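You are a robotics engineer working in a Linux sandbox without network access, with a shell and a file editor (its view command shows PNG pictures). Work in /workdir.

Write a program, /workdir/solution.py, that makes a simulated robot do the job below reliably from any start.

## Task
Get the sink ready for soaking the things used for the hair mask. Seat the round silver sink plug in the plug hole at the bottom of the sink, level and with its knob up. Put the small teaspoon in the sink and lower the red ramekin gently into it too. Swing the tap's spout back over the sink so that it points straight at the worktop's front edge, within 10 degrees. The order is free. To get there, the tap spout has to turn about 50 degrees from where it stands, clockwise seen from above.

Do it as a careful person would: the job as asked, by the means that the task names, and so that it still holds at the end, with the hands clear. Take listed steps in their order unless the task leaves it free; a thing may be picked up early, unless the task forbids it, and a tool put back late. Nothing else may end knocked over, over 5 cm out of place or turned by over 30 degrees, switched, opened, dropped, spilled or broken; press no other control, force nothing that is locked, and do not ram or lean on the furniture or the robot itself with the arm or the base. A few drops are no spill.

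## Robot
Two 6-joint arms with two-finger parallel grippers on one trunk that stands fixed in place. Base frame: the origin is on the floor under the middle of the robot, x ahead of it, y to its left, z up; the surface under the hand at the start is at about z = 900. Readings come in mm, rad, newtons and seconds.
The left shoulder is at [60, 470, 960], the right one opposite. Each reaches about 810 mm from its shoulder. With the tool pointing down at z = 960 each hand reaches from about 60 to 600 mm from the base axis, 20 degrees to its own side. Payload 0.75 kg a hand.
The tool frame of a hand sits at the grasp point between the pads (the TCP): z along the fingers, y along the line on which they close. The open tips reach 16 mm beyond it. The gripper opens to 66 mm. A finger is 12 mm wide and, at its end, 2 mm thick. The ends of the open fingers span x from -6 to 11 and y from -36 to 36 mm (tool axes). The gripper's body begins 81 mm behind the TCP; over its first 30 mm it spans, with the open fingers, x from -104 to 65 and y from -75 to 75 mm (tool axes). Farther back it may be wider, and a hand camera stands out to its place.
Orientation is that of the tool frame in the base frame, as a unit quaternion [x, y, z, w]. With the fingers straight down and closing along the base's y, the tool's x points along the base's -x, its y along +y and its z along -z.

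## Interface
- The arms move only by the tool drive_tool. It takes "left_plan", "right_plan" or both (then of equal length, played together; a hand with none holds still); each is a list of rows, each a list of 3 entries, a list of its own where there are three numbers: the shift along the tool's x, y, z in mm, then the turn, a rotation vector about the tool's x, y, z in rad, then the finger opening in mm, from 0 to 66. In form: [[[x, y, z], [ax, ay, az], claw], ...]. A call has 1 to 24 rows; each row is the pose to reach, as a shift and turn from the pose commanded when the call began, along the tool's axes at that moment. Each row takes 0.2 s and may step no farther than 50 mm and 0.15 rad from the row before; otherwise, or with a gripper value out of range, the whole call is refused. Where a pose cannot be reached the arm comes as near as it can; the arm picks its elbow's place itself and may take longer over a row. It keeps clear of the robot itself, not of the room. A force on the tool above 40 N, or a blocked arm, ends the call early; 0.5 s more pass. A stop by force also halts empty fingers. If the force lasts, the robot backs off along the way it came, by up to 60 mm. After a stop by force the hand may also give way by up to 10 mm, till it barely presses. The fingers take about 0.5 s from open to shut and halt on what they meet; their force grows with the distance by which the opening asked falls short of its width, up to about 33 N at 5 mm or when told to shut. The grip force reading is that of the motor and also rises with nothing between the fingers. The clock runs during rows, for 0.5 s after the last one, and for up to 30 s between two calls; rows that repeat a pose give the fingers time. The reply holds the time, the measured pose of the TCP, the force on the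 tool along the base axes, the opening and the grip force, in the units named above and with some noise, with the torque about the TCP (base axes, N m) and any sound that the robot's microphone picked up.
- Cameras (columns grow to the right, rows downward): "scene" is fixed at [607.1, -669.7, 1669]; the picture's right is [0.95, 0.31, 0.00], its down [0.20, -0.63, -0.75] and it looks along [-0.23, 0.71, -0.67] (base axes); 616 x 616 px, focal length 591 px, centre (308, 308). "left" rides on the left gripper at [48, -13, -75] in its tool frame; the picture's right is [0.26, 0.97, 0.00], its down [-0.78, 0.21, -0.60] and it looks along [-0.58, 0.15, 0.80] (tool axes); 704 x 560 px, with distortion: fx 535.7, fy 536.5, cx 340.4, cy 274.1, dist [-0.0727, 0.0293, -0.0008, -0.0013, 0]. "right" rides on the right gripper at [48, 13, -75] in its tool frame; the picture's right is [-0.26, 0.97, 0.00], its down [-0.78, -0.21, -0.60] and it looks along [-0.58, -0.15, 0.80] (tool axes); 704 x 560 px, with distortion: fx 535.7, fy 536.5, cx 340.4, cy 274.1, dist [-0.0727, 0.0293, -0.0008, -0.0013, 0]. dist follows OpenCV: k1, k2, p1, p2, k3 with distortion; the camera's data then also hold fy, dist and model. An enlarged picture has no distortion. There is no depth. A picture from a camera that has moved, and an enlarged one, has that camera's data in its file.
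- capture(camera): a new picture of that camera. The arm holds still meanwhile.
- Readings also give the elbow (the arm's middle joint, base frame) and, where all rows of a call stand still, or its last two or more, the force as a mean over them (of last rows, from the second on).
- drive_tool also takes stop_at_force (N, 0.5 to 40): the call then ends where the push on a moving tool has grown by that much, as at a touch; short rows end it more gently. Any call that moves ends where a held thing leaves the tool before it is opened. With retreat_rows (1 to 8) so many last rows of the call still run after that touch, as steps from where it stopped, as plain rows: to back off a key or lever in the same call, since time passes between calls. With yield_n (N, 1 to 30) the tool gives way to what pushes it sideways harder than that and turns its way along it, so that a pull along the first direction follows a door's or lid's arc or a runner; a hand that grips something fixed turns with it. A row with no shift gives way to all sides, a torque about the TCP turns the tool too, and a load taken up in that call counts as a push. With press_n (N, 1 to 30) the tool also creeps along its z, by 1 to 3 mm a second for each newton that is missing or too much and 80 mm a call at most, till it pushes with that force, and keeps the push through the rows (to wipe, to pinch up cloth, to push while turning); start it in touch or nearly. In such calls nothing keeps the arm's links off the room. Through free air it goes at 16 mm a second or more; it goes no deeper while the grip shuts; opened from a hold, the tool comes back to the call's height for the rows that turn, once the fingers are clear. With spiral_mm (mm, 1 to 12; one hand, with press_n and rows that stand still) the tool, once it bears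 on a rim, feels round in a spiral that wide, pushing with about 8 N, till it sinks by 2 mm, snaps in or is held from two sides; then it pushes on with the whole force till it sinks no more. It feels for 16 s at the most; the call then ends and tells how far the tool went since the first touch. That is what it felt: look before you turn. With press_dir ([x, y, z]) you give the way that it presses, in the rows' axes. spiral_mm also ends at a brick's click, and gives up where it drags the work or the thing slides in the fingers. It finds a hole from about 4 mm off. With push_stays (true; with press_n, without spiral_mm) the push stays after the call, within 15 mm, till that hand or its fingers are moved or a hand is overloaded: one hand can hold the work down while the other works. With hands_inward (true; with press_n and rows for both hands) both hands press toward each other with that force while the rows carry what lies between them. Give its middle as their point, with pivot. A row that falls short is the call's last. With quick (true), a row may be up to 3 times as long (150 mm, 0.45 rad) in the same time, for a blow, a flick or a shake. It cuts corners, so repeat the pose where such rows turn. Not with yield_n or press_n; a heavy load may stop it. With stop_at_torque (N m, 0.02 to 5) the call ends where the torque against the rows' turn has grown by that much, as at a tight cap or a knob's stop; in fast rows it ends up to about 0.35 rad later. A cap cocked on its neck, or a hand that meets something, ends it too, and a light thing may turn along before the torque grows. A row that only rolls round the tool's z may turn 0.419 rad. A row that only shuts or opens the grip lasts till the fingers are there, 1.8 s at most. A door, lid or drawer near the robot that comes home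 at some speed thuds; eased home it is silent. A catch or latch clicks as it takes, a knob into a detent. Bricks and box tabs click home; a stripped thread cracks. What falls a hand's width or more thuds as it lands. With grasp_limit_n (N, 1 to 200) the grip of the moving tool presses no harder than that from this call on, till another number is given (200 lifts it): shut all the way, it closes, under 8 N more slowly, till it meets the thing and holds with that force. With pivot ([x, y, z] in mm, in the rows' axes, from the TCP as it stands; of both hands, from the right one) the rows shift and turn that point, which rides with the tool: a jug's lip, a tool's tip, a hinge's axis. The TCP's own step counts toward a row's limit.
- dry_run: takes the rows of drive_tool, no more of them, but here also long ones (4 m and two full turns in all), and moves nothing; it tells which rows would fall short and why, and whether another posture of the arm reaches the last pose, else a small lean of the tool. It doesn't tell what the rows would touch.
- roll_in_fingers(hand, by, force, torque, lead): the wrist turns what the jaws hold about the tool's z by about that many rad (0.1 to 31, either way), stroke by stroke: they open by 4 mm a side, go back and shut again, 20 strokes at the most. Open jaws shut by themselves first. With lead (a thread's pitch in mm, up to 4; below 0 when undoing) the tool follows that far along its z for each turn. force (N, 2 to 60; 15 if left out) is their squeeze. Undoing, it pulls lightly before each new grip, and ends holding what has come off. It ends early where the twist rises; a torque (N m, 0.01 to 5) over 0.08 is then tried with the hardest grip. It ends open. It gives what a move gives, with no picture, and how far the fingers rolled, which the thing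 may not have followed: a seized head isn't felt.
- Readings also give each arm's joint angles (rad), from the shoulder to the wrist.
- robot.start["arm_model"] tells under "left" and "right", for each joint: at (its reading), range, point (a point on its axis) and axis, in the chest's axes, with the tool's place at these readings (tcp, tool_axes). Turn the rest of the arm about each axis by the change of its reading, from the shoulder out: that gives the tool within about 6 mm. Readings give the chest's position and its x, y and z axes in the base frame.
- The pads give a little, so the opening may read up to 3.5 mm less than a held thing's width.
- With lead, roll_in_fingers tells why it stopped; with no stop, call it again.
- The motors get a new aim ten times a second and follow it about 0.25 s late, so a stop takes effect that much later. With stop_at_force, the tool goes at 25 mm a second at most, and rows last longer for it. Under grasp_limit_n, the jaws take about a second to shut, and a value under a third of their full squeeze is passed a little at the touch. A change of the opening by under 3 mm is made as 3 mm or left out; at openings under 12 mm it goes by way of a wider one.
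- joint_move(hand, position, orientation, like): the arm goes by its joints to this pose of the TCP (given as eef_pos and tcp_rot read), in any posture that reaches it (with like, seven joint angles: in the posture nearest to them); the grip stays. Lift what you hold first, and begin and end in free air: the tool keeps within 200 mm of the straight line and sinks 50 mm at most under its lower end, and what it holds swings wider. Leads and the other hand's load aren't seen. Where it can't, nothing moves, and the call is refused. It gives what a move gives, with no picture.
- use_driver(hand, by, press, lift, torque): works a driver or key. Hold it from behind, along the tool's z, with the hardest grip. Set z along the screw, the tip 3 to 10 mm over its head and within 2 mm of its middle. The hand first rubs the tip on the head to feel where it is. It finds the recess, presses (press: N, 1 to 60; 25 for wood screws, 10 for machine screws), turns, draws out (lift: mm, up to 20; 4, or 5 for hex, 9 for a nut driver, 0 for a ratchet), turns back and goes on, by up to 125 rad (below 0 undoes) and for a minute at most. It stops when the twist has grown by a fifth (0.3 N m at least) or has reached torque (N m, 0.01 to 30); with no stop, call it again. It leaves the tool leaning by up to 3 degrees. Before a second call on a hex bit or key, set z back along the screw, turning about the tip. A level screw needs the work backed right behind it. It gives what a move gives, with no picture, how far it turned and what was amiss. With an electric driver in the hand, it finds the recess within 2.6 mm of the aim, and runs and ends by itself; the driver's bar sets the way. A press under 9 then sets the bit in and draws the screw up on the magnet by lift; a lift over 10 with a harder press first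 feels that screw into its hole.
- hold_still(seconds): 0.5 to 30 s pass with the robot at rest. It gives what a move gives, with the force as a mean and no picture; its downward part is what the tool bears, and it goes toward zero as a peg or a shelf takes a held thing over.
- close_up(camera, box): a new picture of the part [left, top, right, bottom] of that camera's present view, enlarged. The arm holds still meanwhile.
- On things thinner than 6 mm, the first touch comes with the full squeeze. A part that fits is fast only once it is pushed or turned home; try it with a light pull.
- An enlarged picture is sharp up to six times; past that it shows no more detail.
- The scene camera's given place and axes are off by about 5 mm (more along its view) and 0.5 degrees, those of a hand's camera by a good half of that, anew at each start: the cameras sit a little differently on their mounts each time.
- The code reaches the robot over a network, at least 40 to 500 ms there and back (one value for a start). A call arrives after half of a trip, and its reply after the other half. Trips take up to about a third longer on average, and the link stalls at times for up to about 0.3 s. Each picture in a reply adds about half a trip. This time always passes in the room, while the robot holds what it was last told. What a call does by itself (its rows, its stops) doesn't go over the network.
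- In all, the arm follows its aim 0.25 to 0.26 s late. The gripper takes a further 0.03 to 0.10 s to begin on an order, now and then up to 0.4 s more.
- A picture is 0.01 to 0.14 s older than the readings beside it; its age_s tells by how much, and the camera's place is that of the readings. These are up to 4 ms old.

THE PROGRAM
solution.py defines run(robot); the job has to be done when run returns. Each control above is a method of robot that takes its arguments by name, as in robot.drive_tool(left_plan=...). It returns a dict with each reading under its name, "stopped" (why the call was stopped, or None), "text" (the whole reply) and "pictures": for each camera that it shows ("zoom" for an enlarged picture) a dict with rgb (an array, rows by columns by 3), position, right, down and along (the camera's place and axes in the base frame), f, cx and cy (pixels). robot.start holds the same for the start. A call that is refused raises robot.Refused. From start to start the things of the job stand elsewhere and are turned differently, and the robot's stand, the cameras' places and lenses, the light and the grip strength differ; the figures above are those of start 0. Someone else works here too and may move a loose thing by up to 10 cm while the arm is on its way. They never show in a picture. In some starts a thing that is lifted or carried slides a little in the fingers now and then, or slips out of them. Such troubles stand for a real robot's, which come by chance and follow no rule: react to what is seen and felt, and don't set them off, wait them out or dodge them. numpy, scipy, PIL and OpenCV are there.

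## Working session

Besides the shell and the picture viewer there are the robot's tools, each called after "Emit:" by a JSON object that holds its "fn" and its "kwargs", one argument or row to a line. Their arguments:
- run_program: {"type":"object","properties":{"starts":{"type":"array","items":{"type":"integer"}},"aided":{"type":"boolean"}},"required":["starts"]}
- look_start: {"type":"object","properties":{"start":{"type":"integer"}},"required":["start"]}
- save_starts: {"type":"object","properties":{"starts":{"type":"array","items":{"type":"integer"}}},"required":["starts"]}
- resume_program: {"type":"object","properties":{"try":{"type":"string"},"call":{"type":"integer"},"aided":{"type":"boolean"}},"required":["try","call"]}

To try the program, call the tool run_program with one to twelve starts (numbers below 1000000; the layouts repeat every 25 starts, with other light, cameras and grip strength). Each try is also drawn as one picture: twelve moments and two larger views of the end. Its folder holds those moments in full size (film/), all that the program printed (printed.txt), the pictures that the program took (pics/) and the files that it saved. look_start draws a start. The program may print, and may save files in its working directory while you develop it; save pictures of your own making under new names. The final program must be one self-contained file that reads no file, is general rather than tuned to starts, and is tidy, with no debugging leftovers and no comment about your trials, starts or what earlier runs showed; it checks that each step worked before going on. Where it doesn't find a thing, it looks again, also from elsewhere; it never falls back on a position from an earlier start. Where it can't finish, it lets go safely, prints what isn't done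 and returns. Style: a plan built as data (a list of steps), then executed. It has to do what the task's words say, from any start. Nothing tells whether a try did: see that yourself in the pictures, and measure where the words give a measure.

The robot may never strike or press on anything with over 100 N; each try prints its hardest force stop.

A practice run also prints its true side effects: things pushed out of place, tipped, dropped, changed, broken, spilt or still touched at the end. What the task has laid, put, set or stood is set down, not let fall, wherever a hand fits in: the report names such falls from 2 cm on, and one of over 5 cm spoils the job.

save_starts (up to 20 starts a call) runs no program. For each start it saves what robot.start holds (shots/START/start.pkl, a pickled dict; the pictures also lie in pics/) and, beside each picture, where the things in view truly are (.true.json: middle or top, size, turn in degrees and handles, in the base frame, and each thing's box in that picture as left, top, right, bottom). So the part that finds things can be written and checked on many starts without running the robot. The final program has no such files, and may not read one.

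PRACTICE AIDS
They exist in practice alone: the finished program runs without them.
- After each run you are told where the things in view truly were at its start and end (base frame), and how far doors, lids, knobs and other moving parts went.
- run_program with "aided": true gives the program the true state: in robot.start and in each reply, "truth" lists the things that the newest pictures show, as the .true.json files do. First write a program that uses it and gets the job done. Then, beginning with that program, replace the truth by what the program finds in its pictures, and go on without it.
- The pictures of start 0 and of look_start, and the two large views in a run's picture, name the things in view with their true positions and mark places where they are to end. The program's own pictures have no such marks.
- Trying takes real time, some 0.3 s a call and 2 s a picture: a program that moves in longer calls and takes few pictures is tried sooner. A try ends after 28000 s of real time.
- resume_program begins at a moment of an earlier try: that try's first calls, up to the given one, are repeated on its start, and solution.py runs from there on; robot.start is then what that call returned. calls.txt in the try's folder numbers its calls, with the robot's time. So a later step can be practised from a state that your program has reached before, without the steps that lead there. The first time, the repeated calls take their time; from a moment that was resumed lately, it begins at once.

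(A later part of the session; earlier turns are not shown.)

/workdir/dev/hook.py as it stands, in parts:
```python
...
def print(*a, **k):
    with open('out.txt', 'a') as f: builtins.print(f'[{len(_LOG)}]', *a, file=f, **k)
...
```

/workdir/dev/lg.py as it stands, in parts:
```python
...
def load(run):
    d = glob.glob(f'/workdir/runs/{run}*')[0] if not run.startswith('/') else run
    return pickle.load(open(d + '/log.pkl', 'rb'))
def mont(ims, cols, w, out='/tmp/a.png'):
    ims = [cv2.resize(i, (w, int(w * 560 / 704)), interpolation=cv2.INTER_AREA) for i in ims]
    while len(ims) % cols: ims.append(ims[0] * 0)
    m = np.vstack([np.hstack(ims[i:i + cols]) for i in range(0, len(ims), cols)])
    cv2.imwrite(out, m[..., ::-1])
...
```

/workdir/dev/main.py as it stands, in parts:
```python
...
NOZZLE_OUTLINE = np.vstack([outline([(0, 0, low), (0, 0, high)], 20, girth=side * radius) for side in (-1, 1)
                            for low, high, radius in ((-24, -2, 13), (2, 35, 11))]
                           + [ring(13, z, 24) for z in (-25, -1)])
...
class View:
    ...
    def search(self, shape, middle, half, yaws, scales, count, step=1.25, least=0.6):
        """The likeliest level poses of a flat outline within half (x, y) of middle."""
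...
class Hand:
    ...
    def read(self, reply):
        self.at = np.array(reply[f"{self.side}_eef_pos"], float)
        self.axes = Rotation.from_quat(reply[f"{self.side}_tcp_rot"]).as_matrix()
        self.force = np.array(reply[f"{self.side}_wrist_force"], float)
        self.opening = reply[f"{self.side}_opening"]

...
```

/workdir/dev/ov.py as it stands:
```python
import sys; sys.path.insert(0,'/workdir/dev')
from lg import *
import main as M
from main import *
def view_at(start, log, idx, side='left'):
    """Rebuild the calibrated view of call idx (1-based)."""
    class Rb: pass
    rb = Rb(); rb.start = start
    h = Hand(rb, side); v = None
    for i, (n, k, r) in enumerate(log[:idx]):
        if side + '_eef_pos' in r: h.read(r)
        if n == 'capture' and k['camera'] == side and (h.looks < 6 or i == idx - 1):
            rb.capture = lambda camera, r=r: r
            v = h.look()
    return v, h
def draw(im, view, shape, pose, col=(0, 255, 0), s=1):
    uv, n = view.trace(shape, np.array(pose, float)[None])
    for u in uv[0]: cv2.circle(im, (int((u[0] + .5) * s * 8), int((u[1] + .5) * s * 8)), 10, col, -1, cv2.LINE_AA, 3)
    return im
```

```bash
cd /workdir && cat > /tmp/n.py <<'E'
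import sys,re; sys.path.insert(0,'/workdir/dev')
from ov import *
ims=[]
for run,idx in (('008_start3',(166,168,183)),('008_start19',(203,205,220,222,235,238))):
    start,log=load(run); txt=open(f'/workdir/runs/{run}/out.txt').read()
    for i in idx:
        v,h=view_at(start,log,i); im=v.rgb.copy()
        m=re.search(rf'\[{i}\] nozzle \[(.*?)\]',txt)
        if m: draw(im,v,NOZZLE_OUTLINE,[float(x) for x in m[1].split()])
        cv2.putText(im,str(i),(5,30),0,1,(255,255,0),2); ims.append(im)
mont(ims,3,600)
E
python3 /tmp/n.py; python3 dev/lg.py 008_start3 164 175 j; python3 dev/lg.py 008_start19 199 244 j
```

```text
164 l 8 d [110.3 -34.9  23.2] g 66 | at [ 559.8  247.9 1174.3] y-23 t80 F [-3 -2  2] op 65.8 J [ 0.43 -0.02  0.    1.76 -1.25  0.03  1.25] [ 110.  447. 1261.] 
165 l 6 d [ 63.5 -26.7 -12.3] g 66 | at [ 621.9  220.3 1153.7] y-23 t80 F [-12   8   4] op 65.8 J [ 0.43  0.22  0.    1.52 -1.31  0.03  1.31] [ 172.  419. 1240.] 
166 capture {'camera': 'left'}
167 l 6 d [ 48.4 -48.3 -17.1] g 66 | at [ 671.5  174.2 1138.2] y-23 t79 F [-13  13   0] op 65.8 J [ 0.47  0.45  0.    1.21 -0.69  0.12  0.69] [ 225.  386. 1204.] 
168 capture {'camera': 'left'}
169 l 9 d [54.   1.   3.6] g 66 | at [ 725.4  170.3 1141.2] y-23 t79 F [-27  12  -8] op 65.8 J [ 0.43  0.68  0.    0.82 -0.11  0.26  0.11] [ 273.  372. 1157.] 
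170 l 3 d [0. 0. 0.] g 0 | at [ 725.7  168.8 1140.7] y-23 t79 F [-24  12  -1] op 14.8 J [ 0.43  0.68  0.    0.81 -0.09  0.26  0.12] [ 274.  372. 1155.] 
171 l 3 d [0. 0. 0.] g 66 | at [ 726.4  169.8 1141. ] y-23 t79 F [-22  10  -5] op 66.0 J [ 0.43  0.68  0.    0.81 -0.09  0.26  0.09] [ 274.  372. 1155.] 
172 l 6 d [-44.9  18.3  12.4] g 66 | at [ 689.8  187.8 1127. ] y-23 t77 F [ 23 -13   4] op 66.0 J [ 0.43  0.5   0.    1.15 -0.2   0.14  0.19] [ 238.  388. 1195.] 
173 l 3 d [0. 0. 0.] g 66 | at [ 689.4  188.  1126.9] y-23 t77 F [ 22 -12   2] op 66.0 J [ 0.43  0.5   0.    1.15 -0.2   0.14  0.2 ] [ 238.  388. 1195.] 
174 l 20 d [-61.4  97.8 461.1] g 66 | at [ 299.3  465.8 1163. ] y1 t2 F [12 -2  9] op 66.0 J [ 0.02 -0.32  0.    1.56 -0.01  1.94  0.03] [  22.  471. 1263.] 
175 capture {'camera': 'scene'}
199 l 15 d [  32.2 -328.    94.6] g 66 | at [ 398.2  144.9 1187.6] y0 t55 F [-6 14 -7] op 65.8 J [ 1.08  0.05  0.    1.36 -0.85  1.29  1.13] [  96.  404. 1256.] 
200 capture {'camera': 'left'}
201 l 10 d [124.4 -39.5  28.6] g 66 | at [ 517.7  169.7 1170.2] y-30 t79 F [-1 -2  1] op 65.8 J [ 0.61 -0.01  0.    1.76 -1.53  0.08  1.53] [ 106.  438. 1261.] 
202 l 6 d [ 59.4 -34.5 -13.4] g 66 | at [ 575.4  135.3 1149.5] y-30 t79 F [-12   7   4] op 65.8 J [ 0.6   0.22  0.    1.53 -1.32  0.08  1.32] [ 162.  400. 1240.] 
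203 capture {'camera': 'left'}
204 l 6 d [ 65.3 -20.8 -23.5] g 66 | at [ 640.3  113.  1124.3] y-30 t79 F [-13  14   0] op 65.8 J [ 0.56  0.47  0.    1.23 -0.44  0.07  0.44] [ 219.  370. 1201.] 
205 capture {'camera': 'left'}
206 l 9 d [ 45.6 -32.9  -4.8] g 66 | at [ 689.7   82.3 1120.5] y-30 t79 F [-23  16  -7] op 65.8 J [ 0.56  0.73  0.    0.79 -0.15  0.25  0.14] [ 267.  340. 1144.] 
207 l 1 d [ 4.3 -4.3 -0.2] g 66 | at [ 693.9   78.9 1119.3] y-30 t79 F [-25  18  -7] op 65.8 J [ 0.56  0.76  0.    0.74 -0.14  0.28  0.13] [ 272.  337. 1136.] 
208 l 1 d [ 1.1 -1.9  6.9] g 66 | at [ 695.7   77.2 1126.2] y-30 t79 F [-25  18  -6] op 65.8 J [ 0.56  0.78  0.    0.68 -0.13  0.31  0.12] [ 274.  335. 1131.] 
209 l 3 d [0. 0. 0.] g 0 | at [ 692.6   71.8 1126.8] y-30 t79 F [-9  5  1] op 13.7 J [ 0.57  0.78  0.    0.67 -0.12  0.32  0.14] [ 274.  333. 1131.] 
210 l 3 d [0. 0. 0.] g 66 | at [ 692.9   72.3 1127.6] y-30 t79 F [-6  6 -2] op 65.5 J [ 0.57  0.78  0.    0.66 -0.13  0.32  0.14] [ 274.  333. 1130.] 
211 l 6 d [-42.5  22.4  13.7] g 66 | at [ 659.2   95.6 1111.1] y-30 t76 F [ 22 -16   2] op 65.5 J [ 0.57  0.58  0.    1.06 -0.28  0.18  0.28] [ 239.  354. 1179.] 
212 l 3 d [0. 0. 0.] g 66 | at [ 658.7   95.4 1111.2] y-30 t76 F [ 21 -15   1] op 65.5 J [ 0.57  0.57  0.    1.07 -0.28  0.18  0.28] [ 239.  354. 1179.] 
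213 l 22 d [-52.2 112.7 502.5] g 66 | at [ 285.6  457.6 1169.1] y2 t2 F [11 -3  7] op 65.5 J [ 0.07 -0.35  0.    1.56 -0.02  1.97  0.1 ] [  13.  473. 1262.] 
214 capture {'camera': 'scene'}
215 close_up {'camera': 'scene', 'box': [390, 163, 616, 388]}
216 l 15 d [  46.7 -328.    88.3] g 66 | at [ 391.1  136.8 1192. ] y2 t53 F [-6 14 -9] op 65.5 J [ 1.11  0.1   0.    1.27 -0.85  1.38  1.13] [ 100.  390. 1252.] 
217 capture {'camera': 'left'}
218 l 9 d [123.7 -42.6  30.4] g 66 | at [ 523.2  165.7 1183.4] y-31 t71 F [ 4 -5  7] op 65.5 J [ 0.61  0.02  0.    1.57 -0.23  0.32  0.24] [ 115.  432. 1259.] 
219 l 6 d [ 57.  -33.5 -22.9] g 66 | at [ 578.1  132.2 1162. ] y-31 t71 F [-14   9  -7] op 65.5 J [ 0.6   0.24  0.    1.36 -0.21  0.31  0.21] [ 167.  397. 1237.] 
220 capture {'camera': 'left'}
221 l 6 d [ 57.8 -27.1 -39.5] g 66 | at [ 636.5  105.2 1121.8] y-31 t71 F [-18  12  -6] op 65.5 J [ 0.58  0.49  0.    1.11 -0.14  0.31  0.14] [ 223.  364. 1197.] 
222 capture {'camera': 'left'}
223 l 7 d [ 36.5 -21.9  -3.8] g 66 | at [ 674.2   83.2 1117.8] y-31 t71 F [-24  16  -9] op 65.5 J [ 0.57  0.7   0.    0.76 -0.09  0.45  0.09] [ 261.  340. 1151.] 
224 l 1 d [ 5.9 -1.8 -0.2] g 66 | at [ 679.1   81.2 1117.8] y-31 t71 F [-26  16  -9] op 65.5 J [ 0.57  0.74  0.    0.7  -0.08  0.48  0.08] [ 267.  337. 1142.] 
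225 l 3 d [0. 0. 0.] g 0 | at [ 678.5   79.  1117.4] y-30 t71 F [-18  13   1] op 16.8 J [ 0.57  0.74  0.    0.69 -0.08  0.48  0.09] [ 267.  336. 1141.] 
226 l 24 d [-120.2  137.3   -2.7] g 0 | at [ 616.   201.9 1114.8] y-23 t71 F [-14  10   0] op 16.2 J [ 0.47  0.26  0.    1.5  -0.41  0.16  0.43] [ 179.  409. 1235.] stopped in row 18 (left hand): the force on the tool passed its limit 
227 l 24 d [   3.4   -0.7 -205.3] g 0 | at [ 617.7  197.5 1014. ] y-23 t72 F [ 1  0 -2] op 0.0 J [ 0.48  0.38  0.    1.68 -2.8   0.19  2.82] [ 208.  394. 1217.] stopped in row 17 (left hand): the held thing left the tool; the comma
228 l 3 d [0. 0. 0.] g 20 | at [ 617.7  197.7 1013.9] y-23 t72 F [ 0  0 -1] op 19.9 J [ 0.48  0.38  0.    1.68 -2.79  0.19  2.82] [ 208.  394. 1217.] 
229 l 6 d [-43.5  18.6  16.1] g 20 | at [ 577.   217.2 1018. ] y-23 t71 F [14 -6 -4] op 19.9 J [ 0.48  0.24  0.    1.87 -2.82  0.22  2.85] [ 175.  410. 1237.] 
230 l 3 d [0. 0. 0.] g 66 | at [ 575.8  215.5 1019.2] y-24 t71 F [13 -8 -5] op 65.8 J [ 0.48  0.24  0.    1.87 -2.85  0.22  2.88] [ 174.  411. 1237.] 
231 l 17 d [-264.9  235.3  173.9] g 66 | at [ 550.5  238.3 1033.8] y-22 t65 F [13 -8 -5] op 65.8 J [ 0.48  0.12  0.    1.92 -1.74  0.09  1.78] [ 143.  427. 1251.] 
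232 capture {'camera': 'scene'}
233 close_up {'camera': 'scene', 'box': [390, 163, 616, 388]}
234 l 15 d [-191.6 -276.6   65.9] g 66 | at [ 440.8  -67.5 1147.7] y-21 t121 F [-7 17  2] op 65.8 J [ 1.13  0.71  0.    1.21 -2.44  1.15  2.34] [ 162.  251. 1148.] 
235 capture {'camera': 'left'}
236 l 7 d [ 57.2  89.2 103.5] g 66 | at [ 488.3   17.8 1179. ] y-30 t124 F [ 12 -13  -5] op 65.8 J [ 0.84  0.47  0.    1.56 -3.06  1.05  2.66] [ 186.  330. 1201.] 
237 l 6 d [ 41.5 -39.2  40.5] g 66 | at [ 523.2  -15.3 1238.6] y-30 t125 F [-15  15  -3] op 65.8 J [ 0.83  0.58  0.    1.18 -3.06  0.81  2.65] [ 205.  313. 1179.] 
238 capture {'camera': 'left'}
239 l 4 d [ 26.7 -25.2  26. ] g 66 | at [ 550.8  -40.1 1264.5] y-30 t125 F [-20  20  -6] op 65.8 J [ 0.82  0.73  0.    0.82 -3.05  0.6   2.63] [ 227.  291. 1143.] 
240 capture {'camera': 'left'}
241 l 7 d [ 27. -25.  26.] g 66 | at [ 568.5  -56.6 1281. ] y-29 t125 F [-14   8   0] op 65.8 J [ 0.82  0.98  0.    0.28 -2.95  0.32  2.52] [ 253.  263. 1077.] 
242 l 6 d [ 17.6  20.8 -41.9] g 66 | at [ 595.   -48.  1208.2] y-29 t122 F [ 27 -26   2] op 65.8 J [ 0.78  0.93  0.    0.6  -3.06  0.54  2.66] [ 257.  275. 1090.] 
243 l 3 d [0. 0. 0.] g 66 | at [ 595.1  -47.7 1208.5] y-29 t123 F [ 26 -25   1] op 65.8 J [ 0.78  0.93  0.    0.6  -3.06  0.54  2.66] [ 257.  275. 1091.] 
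244 l 16 d [-287.7  193.7   54.7] g 66 | at [501.3 209.5 995. ] y-18 t63 F [ 11 -11  -5] op 65.8 J [ 0.63  0.1   0.    2.06 -1.93  0.26  2.16] [ 132.  417. 1252.] 
```

View /tmp/a.png

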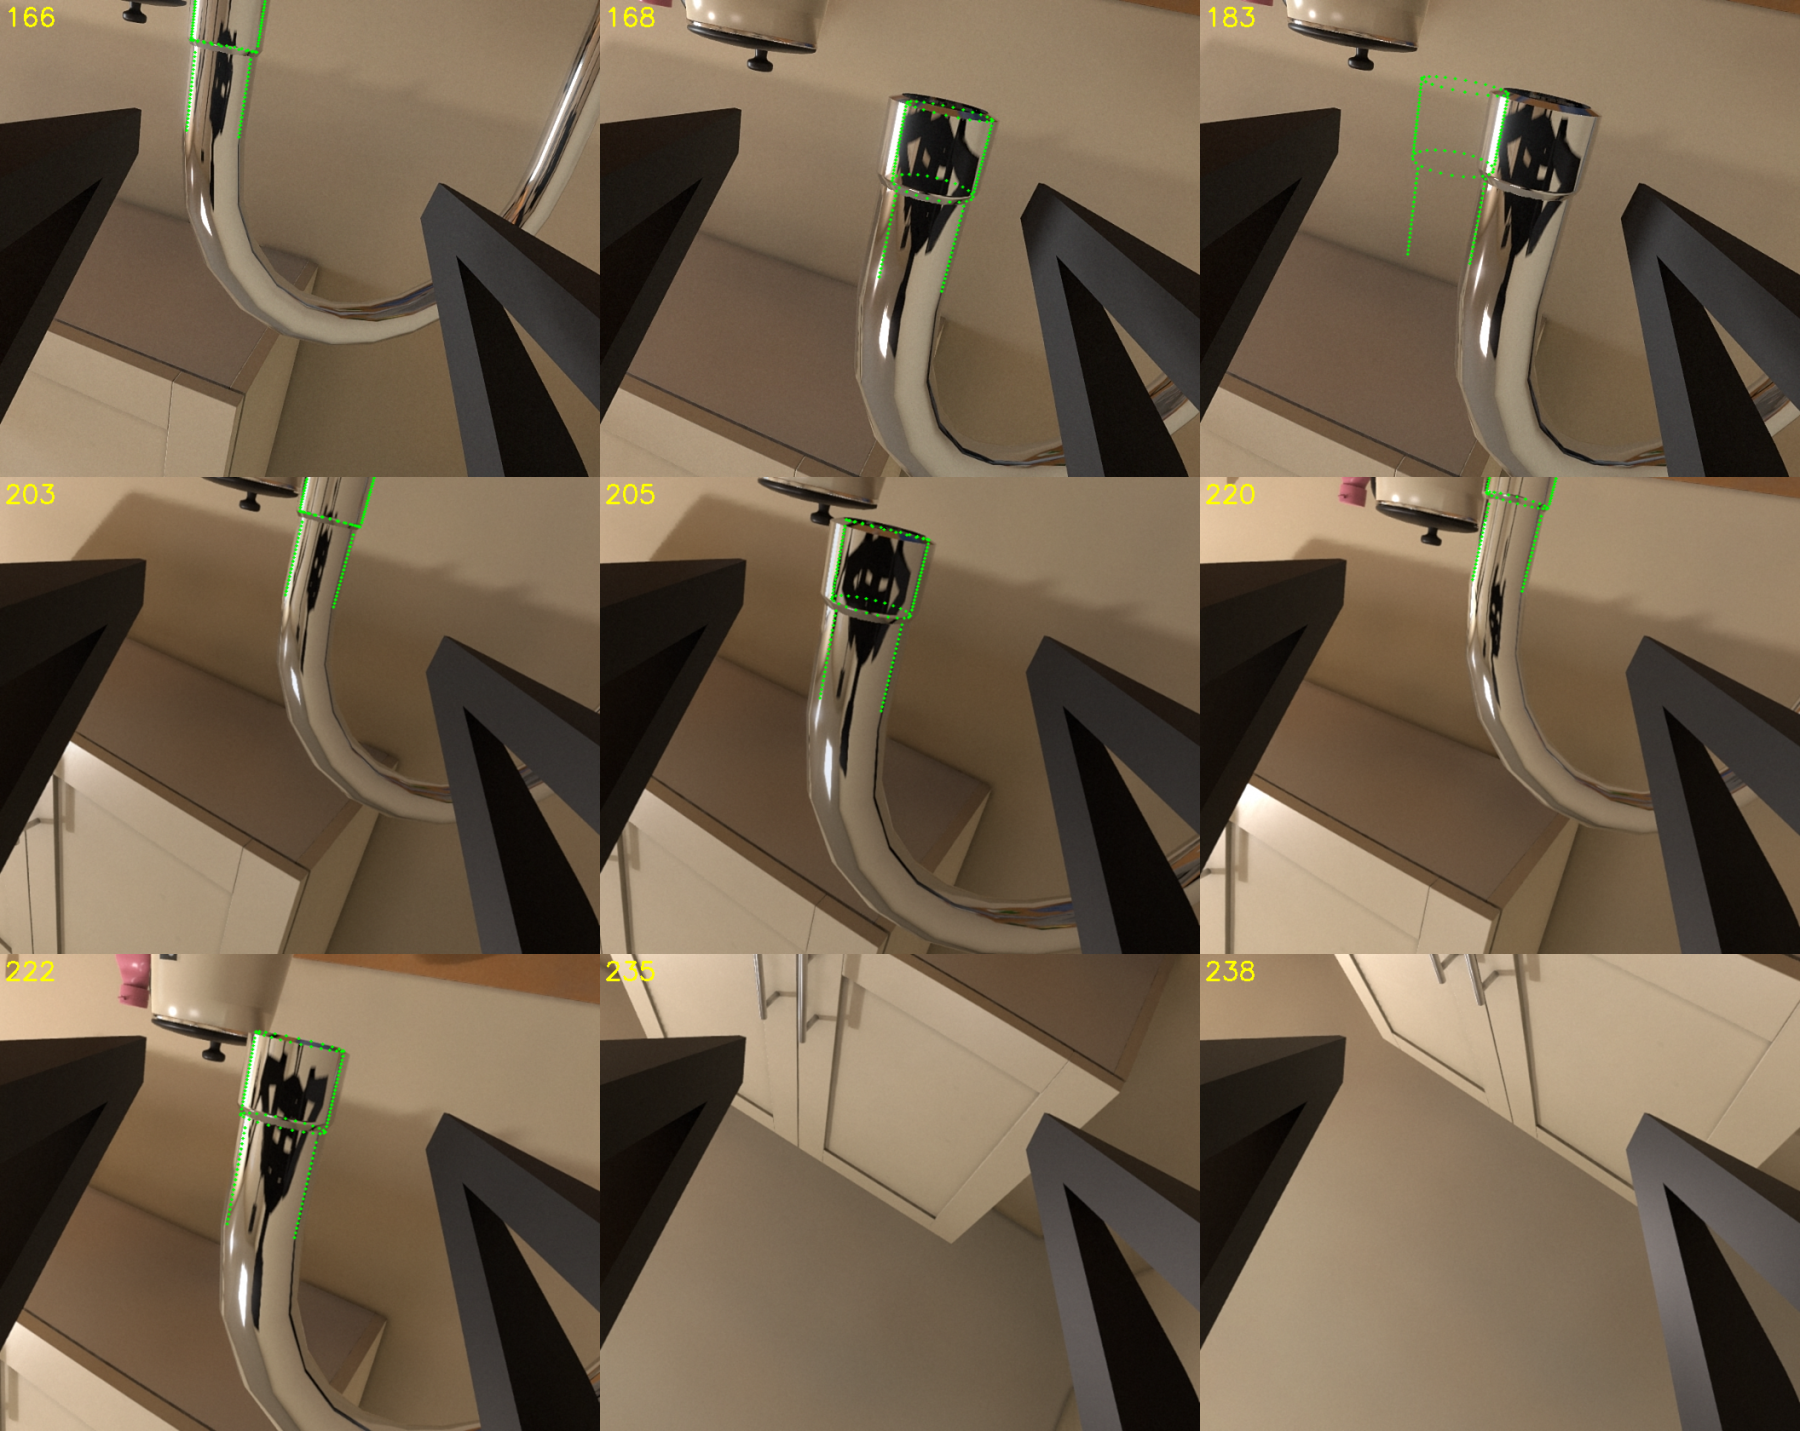

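```bash
cd /workdir && python3 - <<'E'
import sys; sys.path.insert(0,'dev')
from lg import *
start,log=load('008_start19')
for i in (226,231,241,244): print(i,log[i-1][2]['text'][:900],'\n',list(log[i-1][2]),'\n')
E
cp solution.py /tmp/keep.py
cat > solution.py <<'E'
def run(robot):
    r = robot.capture(camera="left")
    print([t for t in r["truth"] if "plug" in t["name"]] if isinstance(r["truth"], list) else r["truth"])
E
```

```text
226 clock: 342.1
left_eef_pos: [616.0, 201.9, 1114.8]
left_tcp_rot: [0.162, 0.797, -0.117, 0.57]
left_wrist_force: [-13.8, 9.9, 0.0]
left_wrist_torque: [-0.29, -0.43, -0.2]
left_opening: 16.2
left_gripper_force: 29.8
left_joint angles: [0.469, 0.257, 0.0, 1.501, -0.414, 0.157, 0.433]
left_elbow: [179.0, 409.0, 1234.9]
right_eef_pos: [300.5, -470.3, 1157.9]
right_tcp_rot: [0.0, 1.0, 0.0, -0.004]
right_wrist_force: [-0.1, 0.1, -0.1]
right_wrist_torque: [0.06, -0.01, 0.01]
right_opening: 66.1
right_gripper_force: 0.2
right_joint angles: [-0.002, -0.335, 0.0, 1.585, 0.0, 1.902, -0.002]
right_elbow: [18.1, -469.9, 1263.0]
left joints allow a turn about the tool's z of: [3.491, -2.618]
chest position: [-0.1, 0.1, 959.8]
chest axes: [[1.0, 0.0, -0.0001], [0.0, 1.0, 0.0], [0.0001, 0.0, 1.0]]
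stops so far: 1, the hardest at 40 N
stopped in row 18 (left hand): the force on the tool passed its limit at 
 ['stopped', 'text', 'clock', 'left_eef_pos', 'left_tcp_rot', 'left_wrist_force', 'left_wrist_torque', 'left_opening', 'left_gripper_force', 'left_joint angles', 'left_elbow', 'right_eef_pos', 'right_tcp_rot', 'right_wrist_force', 'right_wrist_torque', 'right_opening', 'right_gripper_force', 'right_joint angles', 'right_elbow', "left joints allow a turn about the tool's z of", 'chest position', 'chest axes', 'stops so far', 'stopped in row 18 (left hand)', 'pictures'] 

231 clock: 353.8
left_eef_pos: [550.5, 238.3, 1033.8]
left_tcp_rot: [0.16, 0.829, -0.096, 0.527]
left_wrist_force: [12.9, -7.6, -4.9]
left_wrist_torque: [0.16, -0.19, 0.35]
left_opening: 65.8
left_gripper_force: 0.1
left_joint angles: [0.475, 0.115, 0.0, 1.915, -1.742, 0.094, 1.777]
left_elbow: [142.9, 427.0, 1251.0]
left hand out of reach, approached as far as the arm can: row 4 (row 4: the arm can't take that pose from this posture; short by 19.0 mm and 0.07 rad)
right_eef_pos: [300.5, -470.3, 1157.9]
right_tcp_rot: [0.0, 1.0, 0.0, -0.004]
right_wrist_force: [0.5, 0.6, 0.5]
right_wrist_torque: [0.01, 0.03, 0.0]
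right_opening: 66.1
right_gripper_force: 0.1
right_joint angles: [-0.002, -0.335, 0.0, 1.585, 0.0, 1.902, -0.002]
right_elbow: [18.1, -469.9, 1263.0]
left joints allow a turn about the tool's z of: [4.887, -1.396]
chest position: [-0.1, 0.1, 959.8]
chest axes: [[1.0, 0.0, 0.0], [0.0 
 ['stopped', 'text', 'clock', 'left_eef_pos', 'left_tcp_rot', 'left_wrist_force', 'left_wrist_torque', 'left_opening', 'left_gripper_force', 'left_joint angles', 'left_elbow', 'left hand out of reach, approached as far as the arm can', 'right_eef_pos', 'right_tcp_rot', 'right_wrist_force', 'right_wrist_torque', 'right_opening', 'right_gripper_force', 'right_joint angles', 'right_elbow', "left joints allow a turn about the tool's z of", 'chest position', 'chest axes', 'stops so far', 'pictures'] 

241 clock: 369.0
left_eef_pos: [568.5, -56.6, 1281.0]
left_tcp_rot: [0.248, 0.387, -0.156, 0.874]
left_wrist_force: [-14.1, 7.6, -0.4]
left_wrist_torque: [-0.33, -0.24, 0.07]
left_opening: 65.8
left_gripper_force: 0.1
left_joint angles: [0.819, 0.984, 0.0, 0.284, -2.951, 0.318, 2.524]
left_elbow: [253.2, 263.0, 1077.1]
left hand out of reach, approached as far as the arm can: row 5 (row 5: the arm is stretched; short by 9.0 mm and 0.0 rad)
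right_eef_pos: [300.5, -470.3, 1158.0]
right_tcp_rot: [0.0, 1.0, 0.0, -0.004]
right_wrist_force: [0.4, -1.8, -0.1]
right_wrist_torque: [0.0, -0.01, -0.01]
right_opening: 66.1
right_gripper_force: 0.1
right_joint angles: [-0.002, -0.335, 0.0, 1.585, 0.0, 1.902, -0.002]
right_elbow: [18.1, -469.9, 1263.0]
left joints allow a turn about the tool's z of: [5.585, -0.524]
chest position: [-0.1, 0.1, 959.8]
chest axes: [[1.0, 0.0, 0.0], [0.0, 1.0, 0.0], [0.0, 0.0 
 ['stopped', 'text', 'clock', 'left_eef_pos', 'left_tcp_rot', 'left_wrist_force', 'left_wrist_torque', 'left_opening', 'left_gripper_force', 'left_joint angles', 'left_elbow', 'left hand out of reach, approached as far as the arm can', 'right_eef_pos', 'right_tcp_rot', 'right_wrist_force', 'right_wrist_torque', 'right_opening', 'right_gripper_force', 'right_joint angles', 'right_elbow', "left joints allow a turn about the tool's z of", 'chest position', 'chest axes', 'stops so far', 'pictures'] 

244 clock: 376.4
left_eef_pos: [501.3, 209.5, 995.0]
left_tcp_rot: [0.11, 0.846, -0.115, 0.508]
left_wrist_force: [11.1, -10.7, -5.0]
left_wrist_torque: [0.12, -0.28, 0.27]
left_opening: 65.8
left_gripper_force: 0.1
left_joint angles: [0.628, 0.101, 0.0, 2.056, -1.93, 0.264, 2.164]
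left_elbow: [132.1, 417.1, 1251.9]
right_eef_pos: [300.5, -470.3, 1158.0]
right_tcp_rot: [0.0, 1.0, 0.0, -0.004]
right_wrist_force: [0.8, -1.1, 0.3]
right_wrist_torque: [0.03, 0.02, -0.01]
right_opening: 66.1
right_gripper_force: 0.0
right_joint angles: [-0.002, -0.335, 0.0, 1.585, 0.0, 1.902, -0.002]
right_elbow: [18.1, -469.9, 1263.0]
left joints allow a turn about the tool's z of: [5.236, -0.873]
chest position: [-0.1, 0.1, 959.8]
chest axes: [[1.0, 0.0, 0.0], [0.0, 1.0, 0.0], [0.0, 0.0, 1.0]]
stops so far: 1, the hardest at 40 N 
 ['stopped', 'text', 'clock', 'left_eef_pos', 'left_tcp_rot', 'left_wrist_force', 'left_wrist_torque', 'left_opening', 'left_gripper_force', 'left_joint angles', 'left_elbow', 'right_eef_pos', 'right_tcp_rot', 'right_wrist_force', 'right_wrist_torque', 'right_opening', 'right_gripper_force', 'right_joint angles', 'right_elbow', "left joints allow a turn about the tool's z of", 'chest position', 'chest axes', 'stops so far', 'pictures'] 
```

Emit:
{"fn": "resume_program", "kwargs": {
  "try": "008_start3",
  "call": 54,
  "aided": true
}}

```text
start 3: the program ran to its end; ended at 75 s after 1 calls; force stops 0; side effects: none; picture: runs/009_start3/film.png
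truly, at the start (base frame, mm): plug middle [314.0, 142.0, 913.0], turned -96.0 degrees; kitchen sink plug hole top [625.0, 328.0, 730.0], turned -90.0 degrees; teaspoon middle [327.0, 303.0, 907.0], turned 111.0 degrees; sink bowl middle [597.0, 328.0, 742.0], turned -90.0 degrees; ramekin middle [410.0, -19.0, 923.0], turned 149.0 degrees; tap spout middle [780.0, 268.0, 1172.0], turned to 50.0 degrees (shut 0.0, open 60.0); dish brush middle [470.0, 675.0, 920.0], turned 2.0 degrees; silicone spatula middle [568.0, -540.0, 906.0], turned -87.0 degrees; ramekin middle [600.0, -325.0, 923.0], turned -90.0 degrees
truly, at the end (base frame, mm): plug middle [623.0, 331.0, 745.0], turned -57.0 degrees; kitchen sink plug hole top [625.0, 328.0, 730.0], turned -90.0 degrees; teaspoon middle [327.0, 303.0, 907.0], turned 111.0 degrees; sink bowl middle [597.0, 328.0, 742.0], turned -90.0 degrees; ramekin middle [410.0, -19.0, 923.0], turned 149.0 degrees; tap spout middle [780.0, 268.0, 1172.0], turned to 50.0 degrees (shut 0.0, open 60.0); tap lever middle [830.0, 268.0, 972.0], turned to 0.0 degrees (shut 0.0, open 40.0); sponge middle [700.0, 665.0, 916.0]; dish brush middle [470.0, 675.0, 920.0], turned 2.0 degrees; silicone spatula middle [568.0, -540.0, 906.0], turned -87.0 degrees; ramekin middle [600.0, -325.0, 923.0], turned -90.0 degrees; worn sponge middle [845.0, 675.0, 913.0]
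truly, parts that move: tap spout turns from 0 (shut) to 60 (open) degrees: 50 at the start, 50 to 50 on the way, 50 at the end; tap lever turns from 0 (shut) to 40 (open) degrees: 0 at the start, 0 to 0 on the way, 0 at the end
[{'name': 'plug', 'centre': [623.0, 331.0, 745.0], 'size': [68.0, 68.0, 27.0], 'yaw': -57.0, 'tilt': 1, 'foot_top_z': [731.0, 759.0], 'handles': [[623.0, 331.0, 754.0]]}, {'name': 'kitchen sink plug hole', 'top': [625.0, 328.0, 730.0], 'size': [24.0, 24.0], 'yaw': -90.0}]
```

```bash
cd /workdir && cp /tmp/keep.py solution.py && python3 - <<'E'
import pickle,glob
def walk(o):
    if isinstance(o,dict):
        if o.get('name') in('plug','kitchen sink plug hole'): yield o
        else:
            for v in o.values(): yield from walk(v)
    elif isinstance(o,(list,tuple)):
        for v in o: yield from walk(v)
for f in sorted(glob.glob('runs/00[56]*/log.pkl')):
    L=pickle.load(open(f,'rb')); seen=[]
    for t in walk(L):
        k=(tuple(t.get('centre') or t['top']),t.get('tilt'),tuple(t.get('foot_top_z',())))
        if k not in seen and k[0][2]<750: seen.append(k)
    print(f,seen)
E
python3 - <<'E'
import cv2
im=cv2.imread('/workdir/runs/008_start19/film.png'); print(im.shape)
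cv2.imwrite('/tmp/a.png',cv2.resize(im[760:920,120:420],None,fx=5,fy=5,interpolation=cv2.INTER_CUBIC))
E
ls start0/pics
```

```text
runs/005_start0/log.pkl [((575.0, 278.0, 730.0), None, ())]
runs/006_start13/log.pkl [((575.0, 228.0, 730.0), None, ()), ((578.0, 229.0, 749.0), 0, (735.0, 762.0)), ((577.0, 230.0, 746.0), 0, (732.0, 759.0)), ((578.0, 229.0, 744.0), 0, (731.0, 758.0)), ((579.0, 229.0, 744.0), 0, (730.0, 758.0)), ((579.0, 229.0, 744.0), 0, (730.0, 757.0)), ((579.0, 229.0, 743.0), 0, (730.0, 757.0)), ((578.0, 229.0, 744.0), 0, (730.0, 758.0))]
runs/006_start18/log.pkl [((575.0, 328.0, 730.0), None, ()), ((575.0, 329.0, 749.0), 3, (734.0, 764.0)), ((575.0, 329.0, 746.0), 2, (731.0, 761.0)), ((576.0, 329.0, 745.0), 2, (730.0, 760.0)), ((576.0, 329.0, 744.0), 2, (730.0, 759.0)), ((576.0, 329.0, 744.0), 1, (730.0, 759.0)), ((577.0, 329.0, 744.0), 1, (730.0, 758.0)), ((577.0, 329.0, 743.0), 0, (730.0, 757.0))]
runs/006_start19/log.pkl [((575.0, 228.0, 730.0), None, ()), ((572.0, 227.0, 748.0), 1, (734.0, 763.0)), ((572.0, 227.0, 746.0), 1, (732.0, 761.0)), ((572.0, 227.0, 746.0), 1, (731.0, 760.0)), ((572.0, 227.0, 745.0), 2, (731.0, 760.0)), ((572.0, 227.0, 745.0), 2, (730.0, 759.0)), ((572.0, 226.0, 744.0), 2, (730.0, 759.0)), ((573.0, 227.0, 744.0), 1, (730.0, 758.0)), ((573.0, 227.0, 743.0), 0, (730.0, 757.0)), ((573.0, 226.0, 743.0), 0, (730.0, 757.0)), ((573.0, 226.0, 744.0), 0, (730.0, 757.0))]
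runs/006_start3/log.pkl [((625.0, 328.0, 730.0), None, ()), ((628.0, 330.0, 748.0), 1, (734.0, 762.0)), ((628.0, 330.0, 746.0), 1, (732.0, 760.0)), ((629.0, 329.0, 745.0), 1, (731.0, 759.0)), ((630.0, 329.0, 744.0), 2, (730.0, 759.0)), ((631.0, 329.0, 743.0), 0, (730.0, 757.0)), ((632.0, 328.0, 743.0), 0, (730.0, 757.0)), ((633.0, 328.0, 744.0), 0, (730.0, 757.0)), ((632.0, 328.0, 744.0), 0, (730.0, 758.0)), ((632.0, 329.0, 743.0), 0, (730.0, 757.0))]
(1000, 1280, 3)
000_left.json
000_left.png
000_right.json
000_right.png
000_scene.json
000_scene.png
```

View /workdir/start0/pics/000_scene.png

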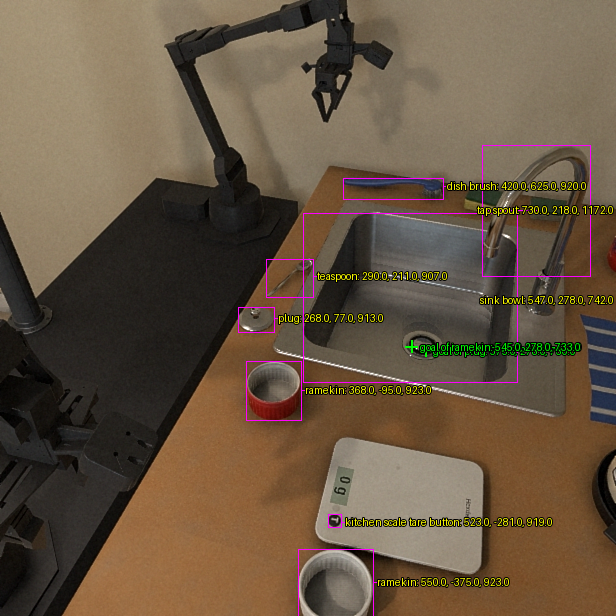

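```bash
cd /workdir && python3 dev/lg.py 008_start3 36 54 && cat > solution.py <<'E'
import numpy as np
from scipy.spatial.transform import Rotation as R
def run(robot):
    s = robot.start
    A = R.from_quat(s["left_tcp_rot"]).as_matrix()
    def tr():
        r = robot.capture(camera="left")
        return [(t["centre"], t["tilt"], t["foot_top_z"]) for t in r["truth"] if t["name"] == "plug"]
    print(tr())
    for k in range(10):
        r = robot.drive_tool(left_plan=[[(np.array([0, 0, -3.]) @ A).tolist(), [0, 0, 0], 0]])
        print(r["left_eef_pos"], r["left_wrist_force"], tr(), r["stopped"])
E
```

```text
36 l 3 d [ 0.2 -0.7 19.3] g 0 | at [309.3 133.9 963.7] y-52 t18 F [  0  -2 -10] op 19.0 
37 l 22 d [126.7 347.7   2.4] g 0 | at [622.8 326.7 979. ] y-14 t20 F [-24   6  -7] op 19.0 
38 l 13 d [   0.8    1.3 -187.8] g 0 | at [625.4 326.3 797.3] y-14 t20 F [ 4 -2  4] op 19.0 
39 capture {'camera': 'left'}
40 l 5 d [ -0.    0.1 -19.9] g 0 | at [624.5 327.  774.5] y-14 t20 F [-5  1  6] op 19.0 
41 l 1 d [ 0.  0. -2.] g 0 | at [624.9 327.1 773.6] y-14 t20 F [-3  0  5] op 19.0 
42 l 1 d [ 0.  0. -2.] g 0 | at [625.5 326.9 773.1] y-14 t20 F [ 3 -1  5] op 19.0 
43 l 1 d [ 0.  0. -2.] g 0 | at [625.4 327.  770.7] y-14 t20 F [ 4 -1  5] op 19.0 
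44 l 1 d [ 0.  0. -2.] g 0 | at [624.6 327.4 766.7] y-14 t20 F [-5  0  5] op 19.0 
45 l 1 d [ 0.  0. -2.] g 0 | at [624.7 327.5 766.1] y-14 t20 F [ 2 -1  6] op 18.9 
46 l 1 d [ 0.  0. -2.] g 0 | at [625.  327.4 765.7] y-14 t20 F [-1  1  7] op 18.9 
47 l 1 d [ 0.  0. -2.] g 0 | at [625.4 327.3 765.2] y-14 t20 F [-6  1 10] op 18.9 
48 l 1 d [ 1.2 -0.2  5.5] g 0 | at [625.3 327.3 765.3] y-14 t20 F [-17   3   4] op 18.9 
49 l 3 d [0. 0. 0.] g 41 | at [624.2 327.6 764.3] y-14 t20 F [-10   2   4] op 40.9 
50 l 5 d [ 1.  -0.4 25. ] g 41 | at [618.  329.3 765.1] y-14 t18 F [ 8 -3 -9] op 40.9 
51 l 5 d [-8.5  1.8 30.8] g 41 | at [613.1 330.6 798.7] y-14 t18 F [20 -4 -9] op 40.9 
52 l 3 d [0. 0. 0.] g 66 | at [611.9 330.4 798.3] y-14 t18 F [13 -4 -8] op 65.9 
53 l 5 d [-19.9   5.1   6.6] g 66 | at [594.5 335.2 818.7] y-14 t0 F [-25   6   1] op 65.9 
54 capture {'camera': 'left'}
```

Emit:
{"fn": "resume_program", "kwargs": {
  "try": "008_start3",
  "call": 47,
  "aided": true
}}

```text
start 3: the program ran to its end; ended at 79 s after 21 calls; force stops 1, the hardest at 40 N; side effects: units sink drain1 plug is still touched; picture: runs/010_start3/film.png
truly, at the start (base frame, mm): plug middle [314.0, 142.0, 913.0], turned -96.0 degrees; kitchen sink plug hole top [625.0, 328.0, 730.0], turned -90.0 degrees; teaspoon middle [327.0, 303.0, 907.0], turned 111.0 degrees; sink bowl middle [597.0, 328.0, 742.0], turned -90.0 degrees; ramekin middle [410.0, -19.0, 923.0], turned 149.0 degrees; tap spout middle [780.0, 268.0, 1172.0], turned to 50.0 degrees (shut 0.0, open 60.0); dish brush middle [470.0, 675.0, 920.0], turned 2.0 degrees; silicone spatula middle [568.0, -540.0, 906.0], turned -87.0 degrees; ramekin middle [600.0, -325.0, 923.0], turned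 -90.0 degrees
truly, at the end (base frame, mm): plug middle [625.0, 331.0, 744.0], turned -56.0 degrees; kitchen sink plug hole top [625.0, 328.0, 730.0], turned -90.0 degrees; teaspoon middle [327.0, 303.0, 907.0], turned 111.0 degrees; sink bowl middle [597.0, 328.0, 742.0], turned -90.0 degrees; ramekin middle [410.0, -19.0, 923.0], turned 149.0 degrees; tap spout middle [780.0, 268.0, 1172.0], turned to 50.0 degrees (shut 0.0, open 60.0); tap lever middle [830.0, 268.0, 972.0], turned to 0.0 degrees (shut 0.0, open 40.0); sponge middle [700.0, 665.0, 916.0]; silicone spatula middle [568.0, -540.0, 906.0], turned -87.0 degrees; dish brush middle [470.0, 675.0, 920.0], turned 2.0 degrees; ramekin middle [600.0, -325.0, 923.0], turned -90.0 degrees; worn sponge middle [845.0, 675.0, 913.0]
truly, parts that move: tap spout turns from 0 (shut) to 60 (open) degrees: 50 at the start, 50 to 50 on the way, 50 at the end; tap lever turns from 0 (shut) to 40 (open) degrees: 0 at the start, 0 to 0 on the way, 0 at the end
[([623.0, 331.0, 745.0], 1, [731.0, 759.0])]
[625.8, 327.3, 764.4] [-11.6, 3.5, 10.9] [([623.0, 331.0, 745.0], 1, [731.0, 759.0])] None
[626.9, 327.2, 763.5] [-8.6, 2.0, 12.2] [([625.0, 331.0, 744.0], 0, [730.0, 757.0])] None
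[627.1, 327.1, 763.2] [-2.4, 0.9, 16.7] [([625.0, 331.0, 744.0], 0, [730.0, 757.0])] None
[627.3, 327.1, 763.0] [-8.8, 1.7, 18.9] [([625.0, 331.0, 743.0], 0, [730.0, 757.0])] None
[627.6, 327.1, 762.4] [-13.8, 2.8, 22.0] [([625.0, 331.0, 743.0], 0, [730.0, 757.0])] None
[628.3, 326.9, 761.4] [-22.6, 5.4, 24.0] [([625.0, 331.0, 743.0], 0, [730.0, 757.0])] None
[629.0, 326.6, 760.8] [-21.5, 5.2, 25.7] [([625.0, 331.0, 743.0], 0, [730.0, 757.0])] None
[630.0, 326.2, 759.2] [-26.0, 5.6, 26.0] [([625.0, 331.0, 743.0], 0, [730.0, 757.0])] None
[629.9, 326.1, 759.9] [-10.6, 2.1, 3.1] [([625.0, 331.0, 744.0], 0, [730.0, 757.0])] stopped in row 1 (left hand): the force on the tool passed its limit at 40 N (the readings are from after the stop); the commanded pose is now the measured one
[629.8, 326.0, 759.9] [-18.2, 5.1, 5.0] [([625.0, 331.0, 744.0], 0, [730.0, 757.0])] None
```

```bash
cd /workdir && cat > solution.py <<'E'
import numpy as np
from scipy.spatial.transform import Rotation as R
def run(robot):
    s = robot.start
    A = R.from_quat(s["left_tcp_rot"]).as_matrix()
    def tr():
        r = robot.capture(camera="left")
        return [(np.subtract(t["centre"], [625, 328, 0]).tolist(), t["tilt"], t["foot_top_z"]) for t in r["truth"] if t["name"] == "plug"][0]
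    def go(*pts):
        return robot.drive_tool(left_plan=[[(np.array(p, float) @ A).tolist(), [0, 0, 0], 0] for p in pts])
    cur = np.array([-2., 3.])
    for p in [(0,0),(-3,0),(-6,0),(-4,-4),(0,-3),(0,-6),(4,-4),(3,0),(7,0),(11,0),(4,4),(0,6),(-3,3),(-10,0),(0,10)]:
        d = np.subtract(p, cur); cur = np.array(p, float)
        go([0,0,15],[0,0,30],[0,0,32],[*d,32],[*d,20],[*d,12],[*d,8],[*d,5],[*d,3],[*d,1])
        r = go([0,0,-1])
        print(p, r["left_eef_pos"][2], r["left_wrist_force"][2], tr(), r["stopped"] or '')
E
```

```text
(no output)
```

Emit:
{"fn": "resume_program", "kwargs": {
  "try": "008_start3",
  "call": 47,
  "aided": true
}}

```text
start 3: the program ran to its end; ended at 125 s after 45 calls; force stops 0; side effects: units sink drain1 plug is still touched; picture: runs/011_start3/film.png
truly, at the start (base frame, mm): plug middle [314.0, 142.0, 913.0], turned -96.0 degrees; kitchen sink plug hole top [625.0, 328.0, 730.0], turned -90.0 degrees; teaspoon middle [327.0, 303.0, 907.0], turned 111.0 degrees; sink bowl middle [597.0, 328.0, 742.0], turned -90.0 degrees; ramekin middle [410.0, -19.0, 923.0], turned 149.0 degrees; tap spout middle [780.0, 268.0, 1172.0], turned to 50.0 degrees (shut 0.0, open 60.0); dish brush middle [470.0, 675.0, 920.0], turned 2.0 degrees; silicone spatula middle [568.0, -540.0, 906.0], turned -87.0 degrees; ramekin middle [600.0, -325.0, 923.0], turned -90.0 degrees
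truly, at the end (base frame, mm): plug middle [623.0, 339.0, 743.0], turned -53.0 degrees; kitchen sink plug hole top [625.0, 328.0, 730.0], turned -90.0 degrees; teaspoon middle [327.0, 303.0, 907.0], turned 111.0 degrees; sink bowl middle [597.0, 328.0, 742.0], turned -90.0 degrees; ramekin middle [410.0, -19.0, 923.0], turned 149.0 degrees; tap spout middle [780.0, 268.0, 1172.0], turned to 50.0 degrees (shut 0.0, open 60.0); tap lever middle [830.0, 268.0, 972.0], turned to 0.0 degrees (shut 0.0, open 40.0); sponge middle [700.0, 665.0, 916.0]; silicone spatula middle [568.0, -540.0, 906.0], turned -87.0 degrees; dish brush middle [470.0, 675.0, 920.0], turned 2.0 degrees; ramekin middle [600.0, -325.0, 923.0], turned -90.0 degrees; worn sponge middle [845.0, 675.0, 913.0]
truly, parts that move: tap spout turns from 0 (shut) to 60 (open) degrees: 50 at the start, 50 to 50 on the way, 50 at the end; tap lever turns from 0 (shut) to 40 (open) degrees: 0 at the start, 0 to 0 on the way, 0 at the end
(0, 0) 763.1 11.8 ([-3.0, 3.0, 744.0], 0, [730.0, 757.0]) 
(-3, 0) 765.2 8.0 ([-3.0, 2.0, 745.0], 2, [730.0, 760.0]) 
(-6, 0) 765.2 8.3 ([-4.0, 2.0, 745.0], 3, [729.0, 762.0]) 
(-4, -4) 762.9 9.0 ([-6.0, 0.0, 744.0], 0, [730.0, 757.0]) 
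(0, -3) 763.9 10.7 ([-1.0, -1.0, 744.0], 1, [730.0, 759.0]) 
(0, -6) 764.9 9.6 ([0.0, -4.0, 745.0], 3, [729.0, 761.0]) 
(4, -4) 764.3 10.5 ([2.0, -3.0, 745.0], 2, [729.0, 760.0]) 
(3, 0) 763.6 9.6 ([1.0, 0.0, 744.0], 1, [730.0, 759.0]) 
(7, 0) 763.1 8.9 ([5.0, 1.0, 744.0], 0, [730.0, 757.0]) 
(11, 0) 763.1 9.3 ([9.0, 1.0, 744.0], 0, [730.0, 757.0]) 
(4, 4) 762.7 9.8 ([1.0, 5.0, 744.0], 0, [730.0, 757.0]) 
(0, 6) 763.1 6.5 ([1.0, 6.0, 744.0], 0, [730.0, 758.0]) 
(-3, 3) 763.1 6.8 ([-2.0, 6.0, 744.0], 0, [730.0, 757.0]) 
(-10, 0) 763.1 6.1 ([-9.0, 2.0, 744.0], 1, [730.0, 758.0]) 
(0, 10) 762.6 9.1 ([-2.0, 11.0, 743.0], 0, [730.0, 757.0])
```

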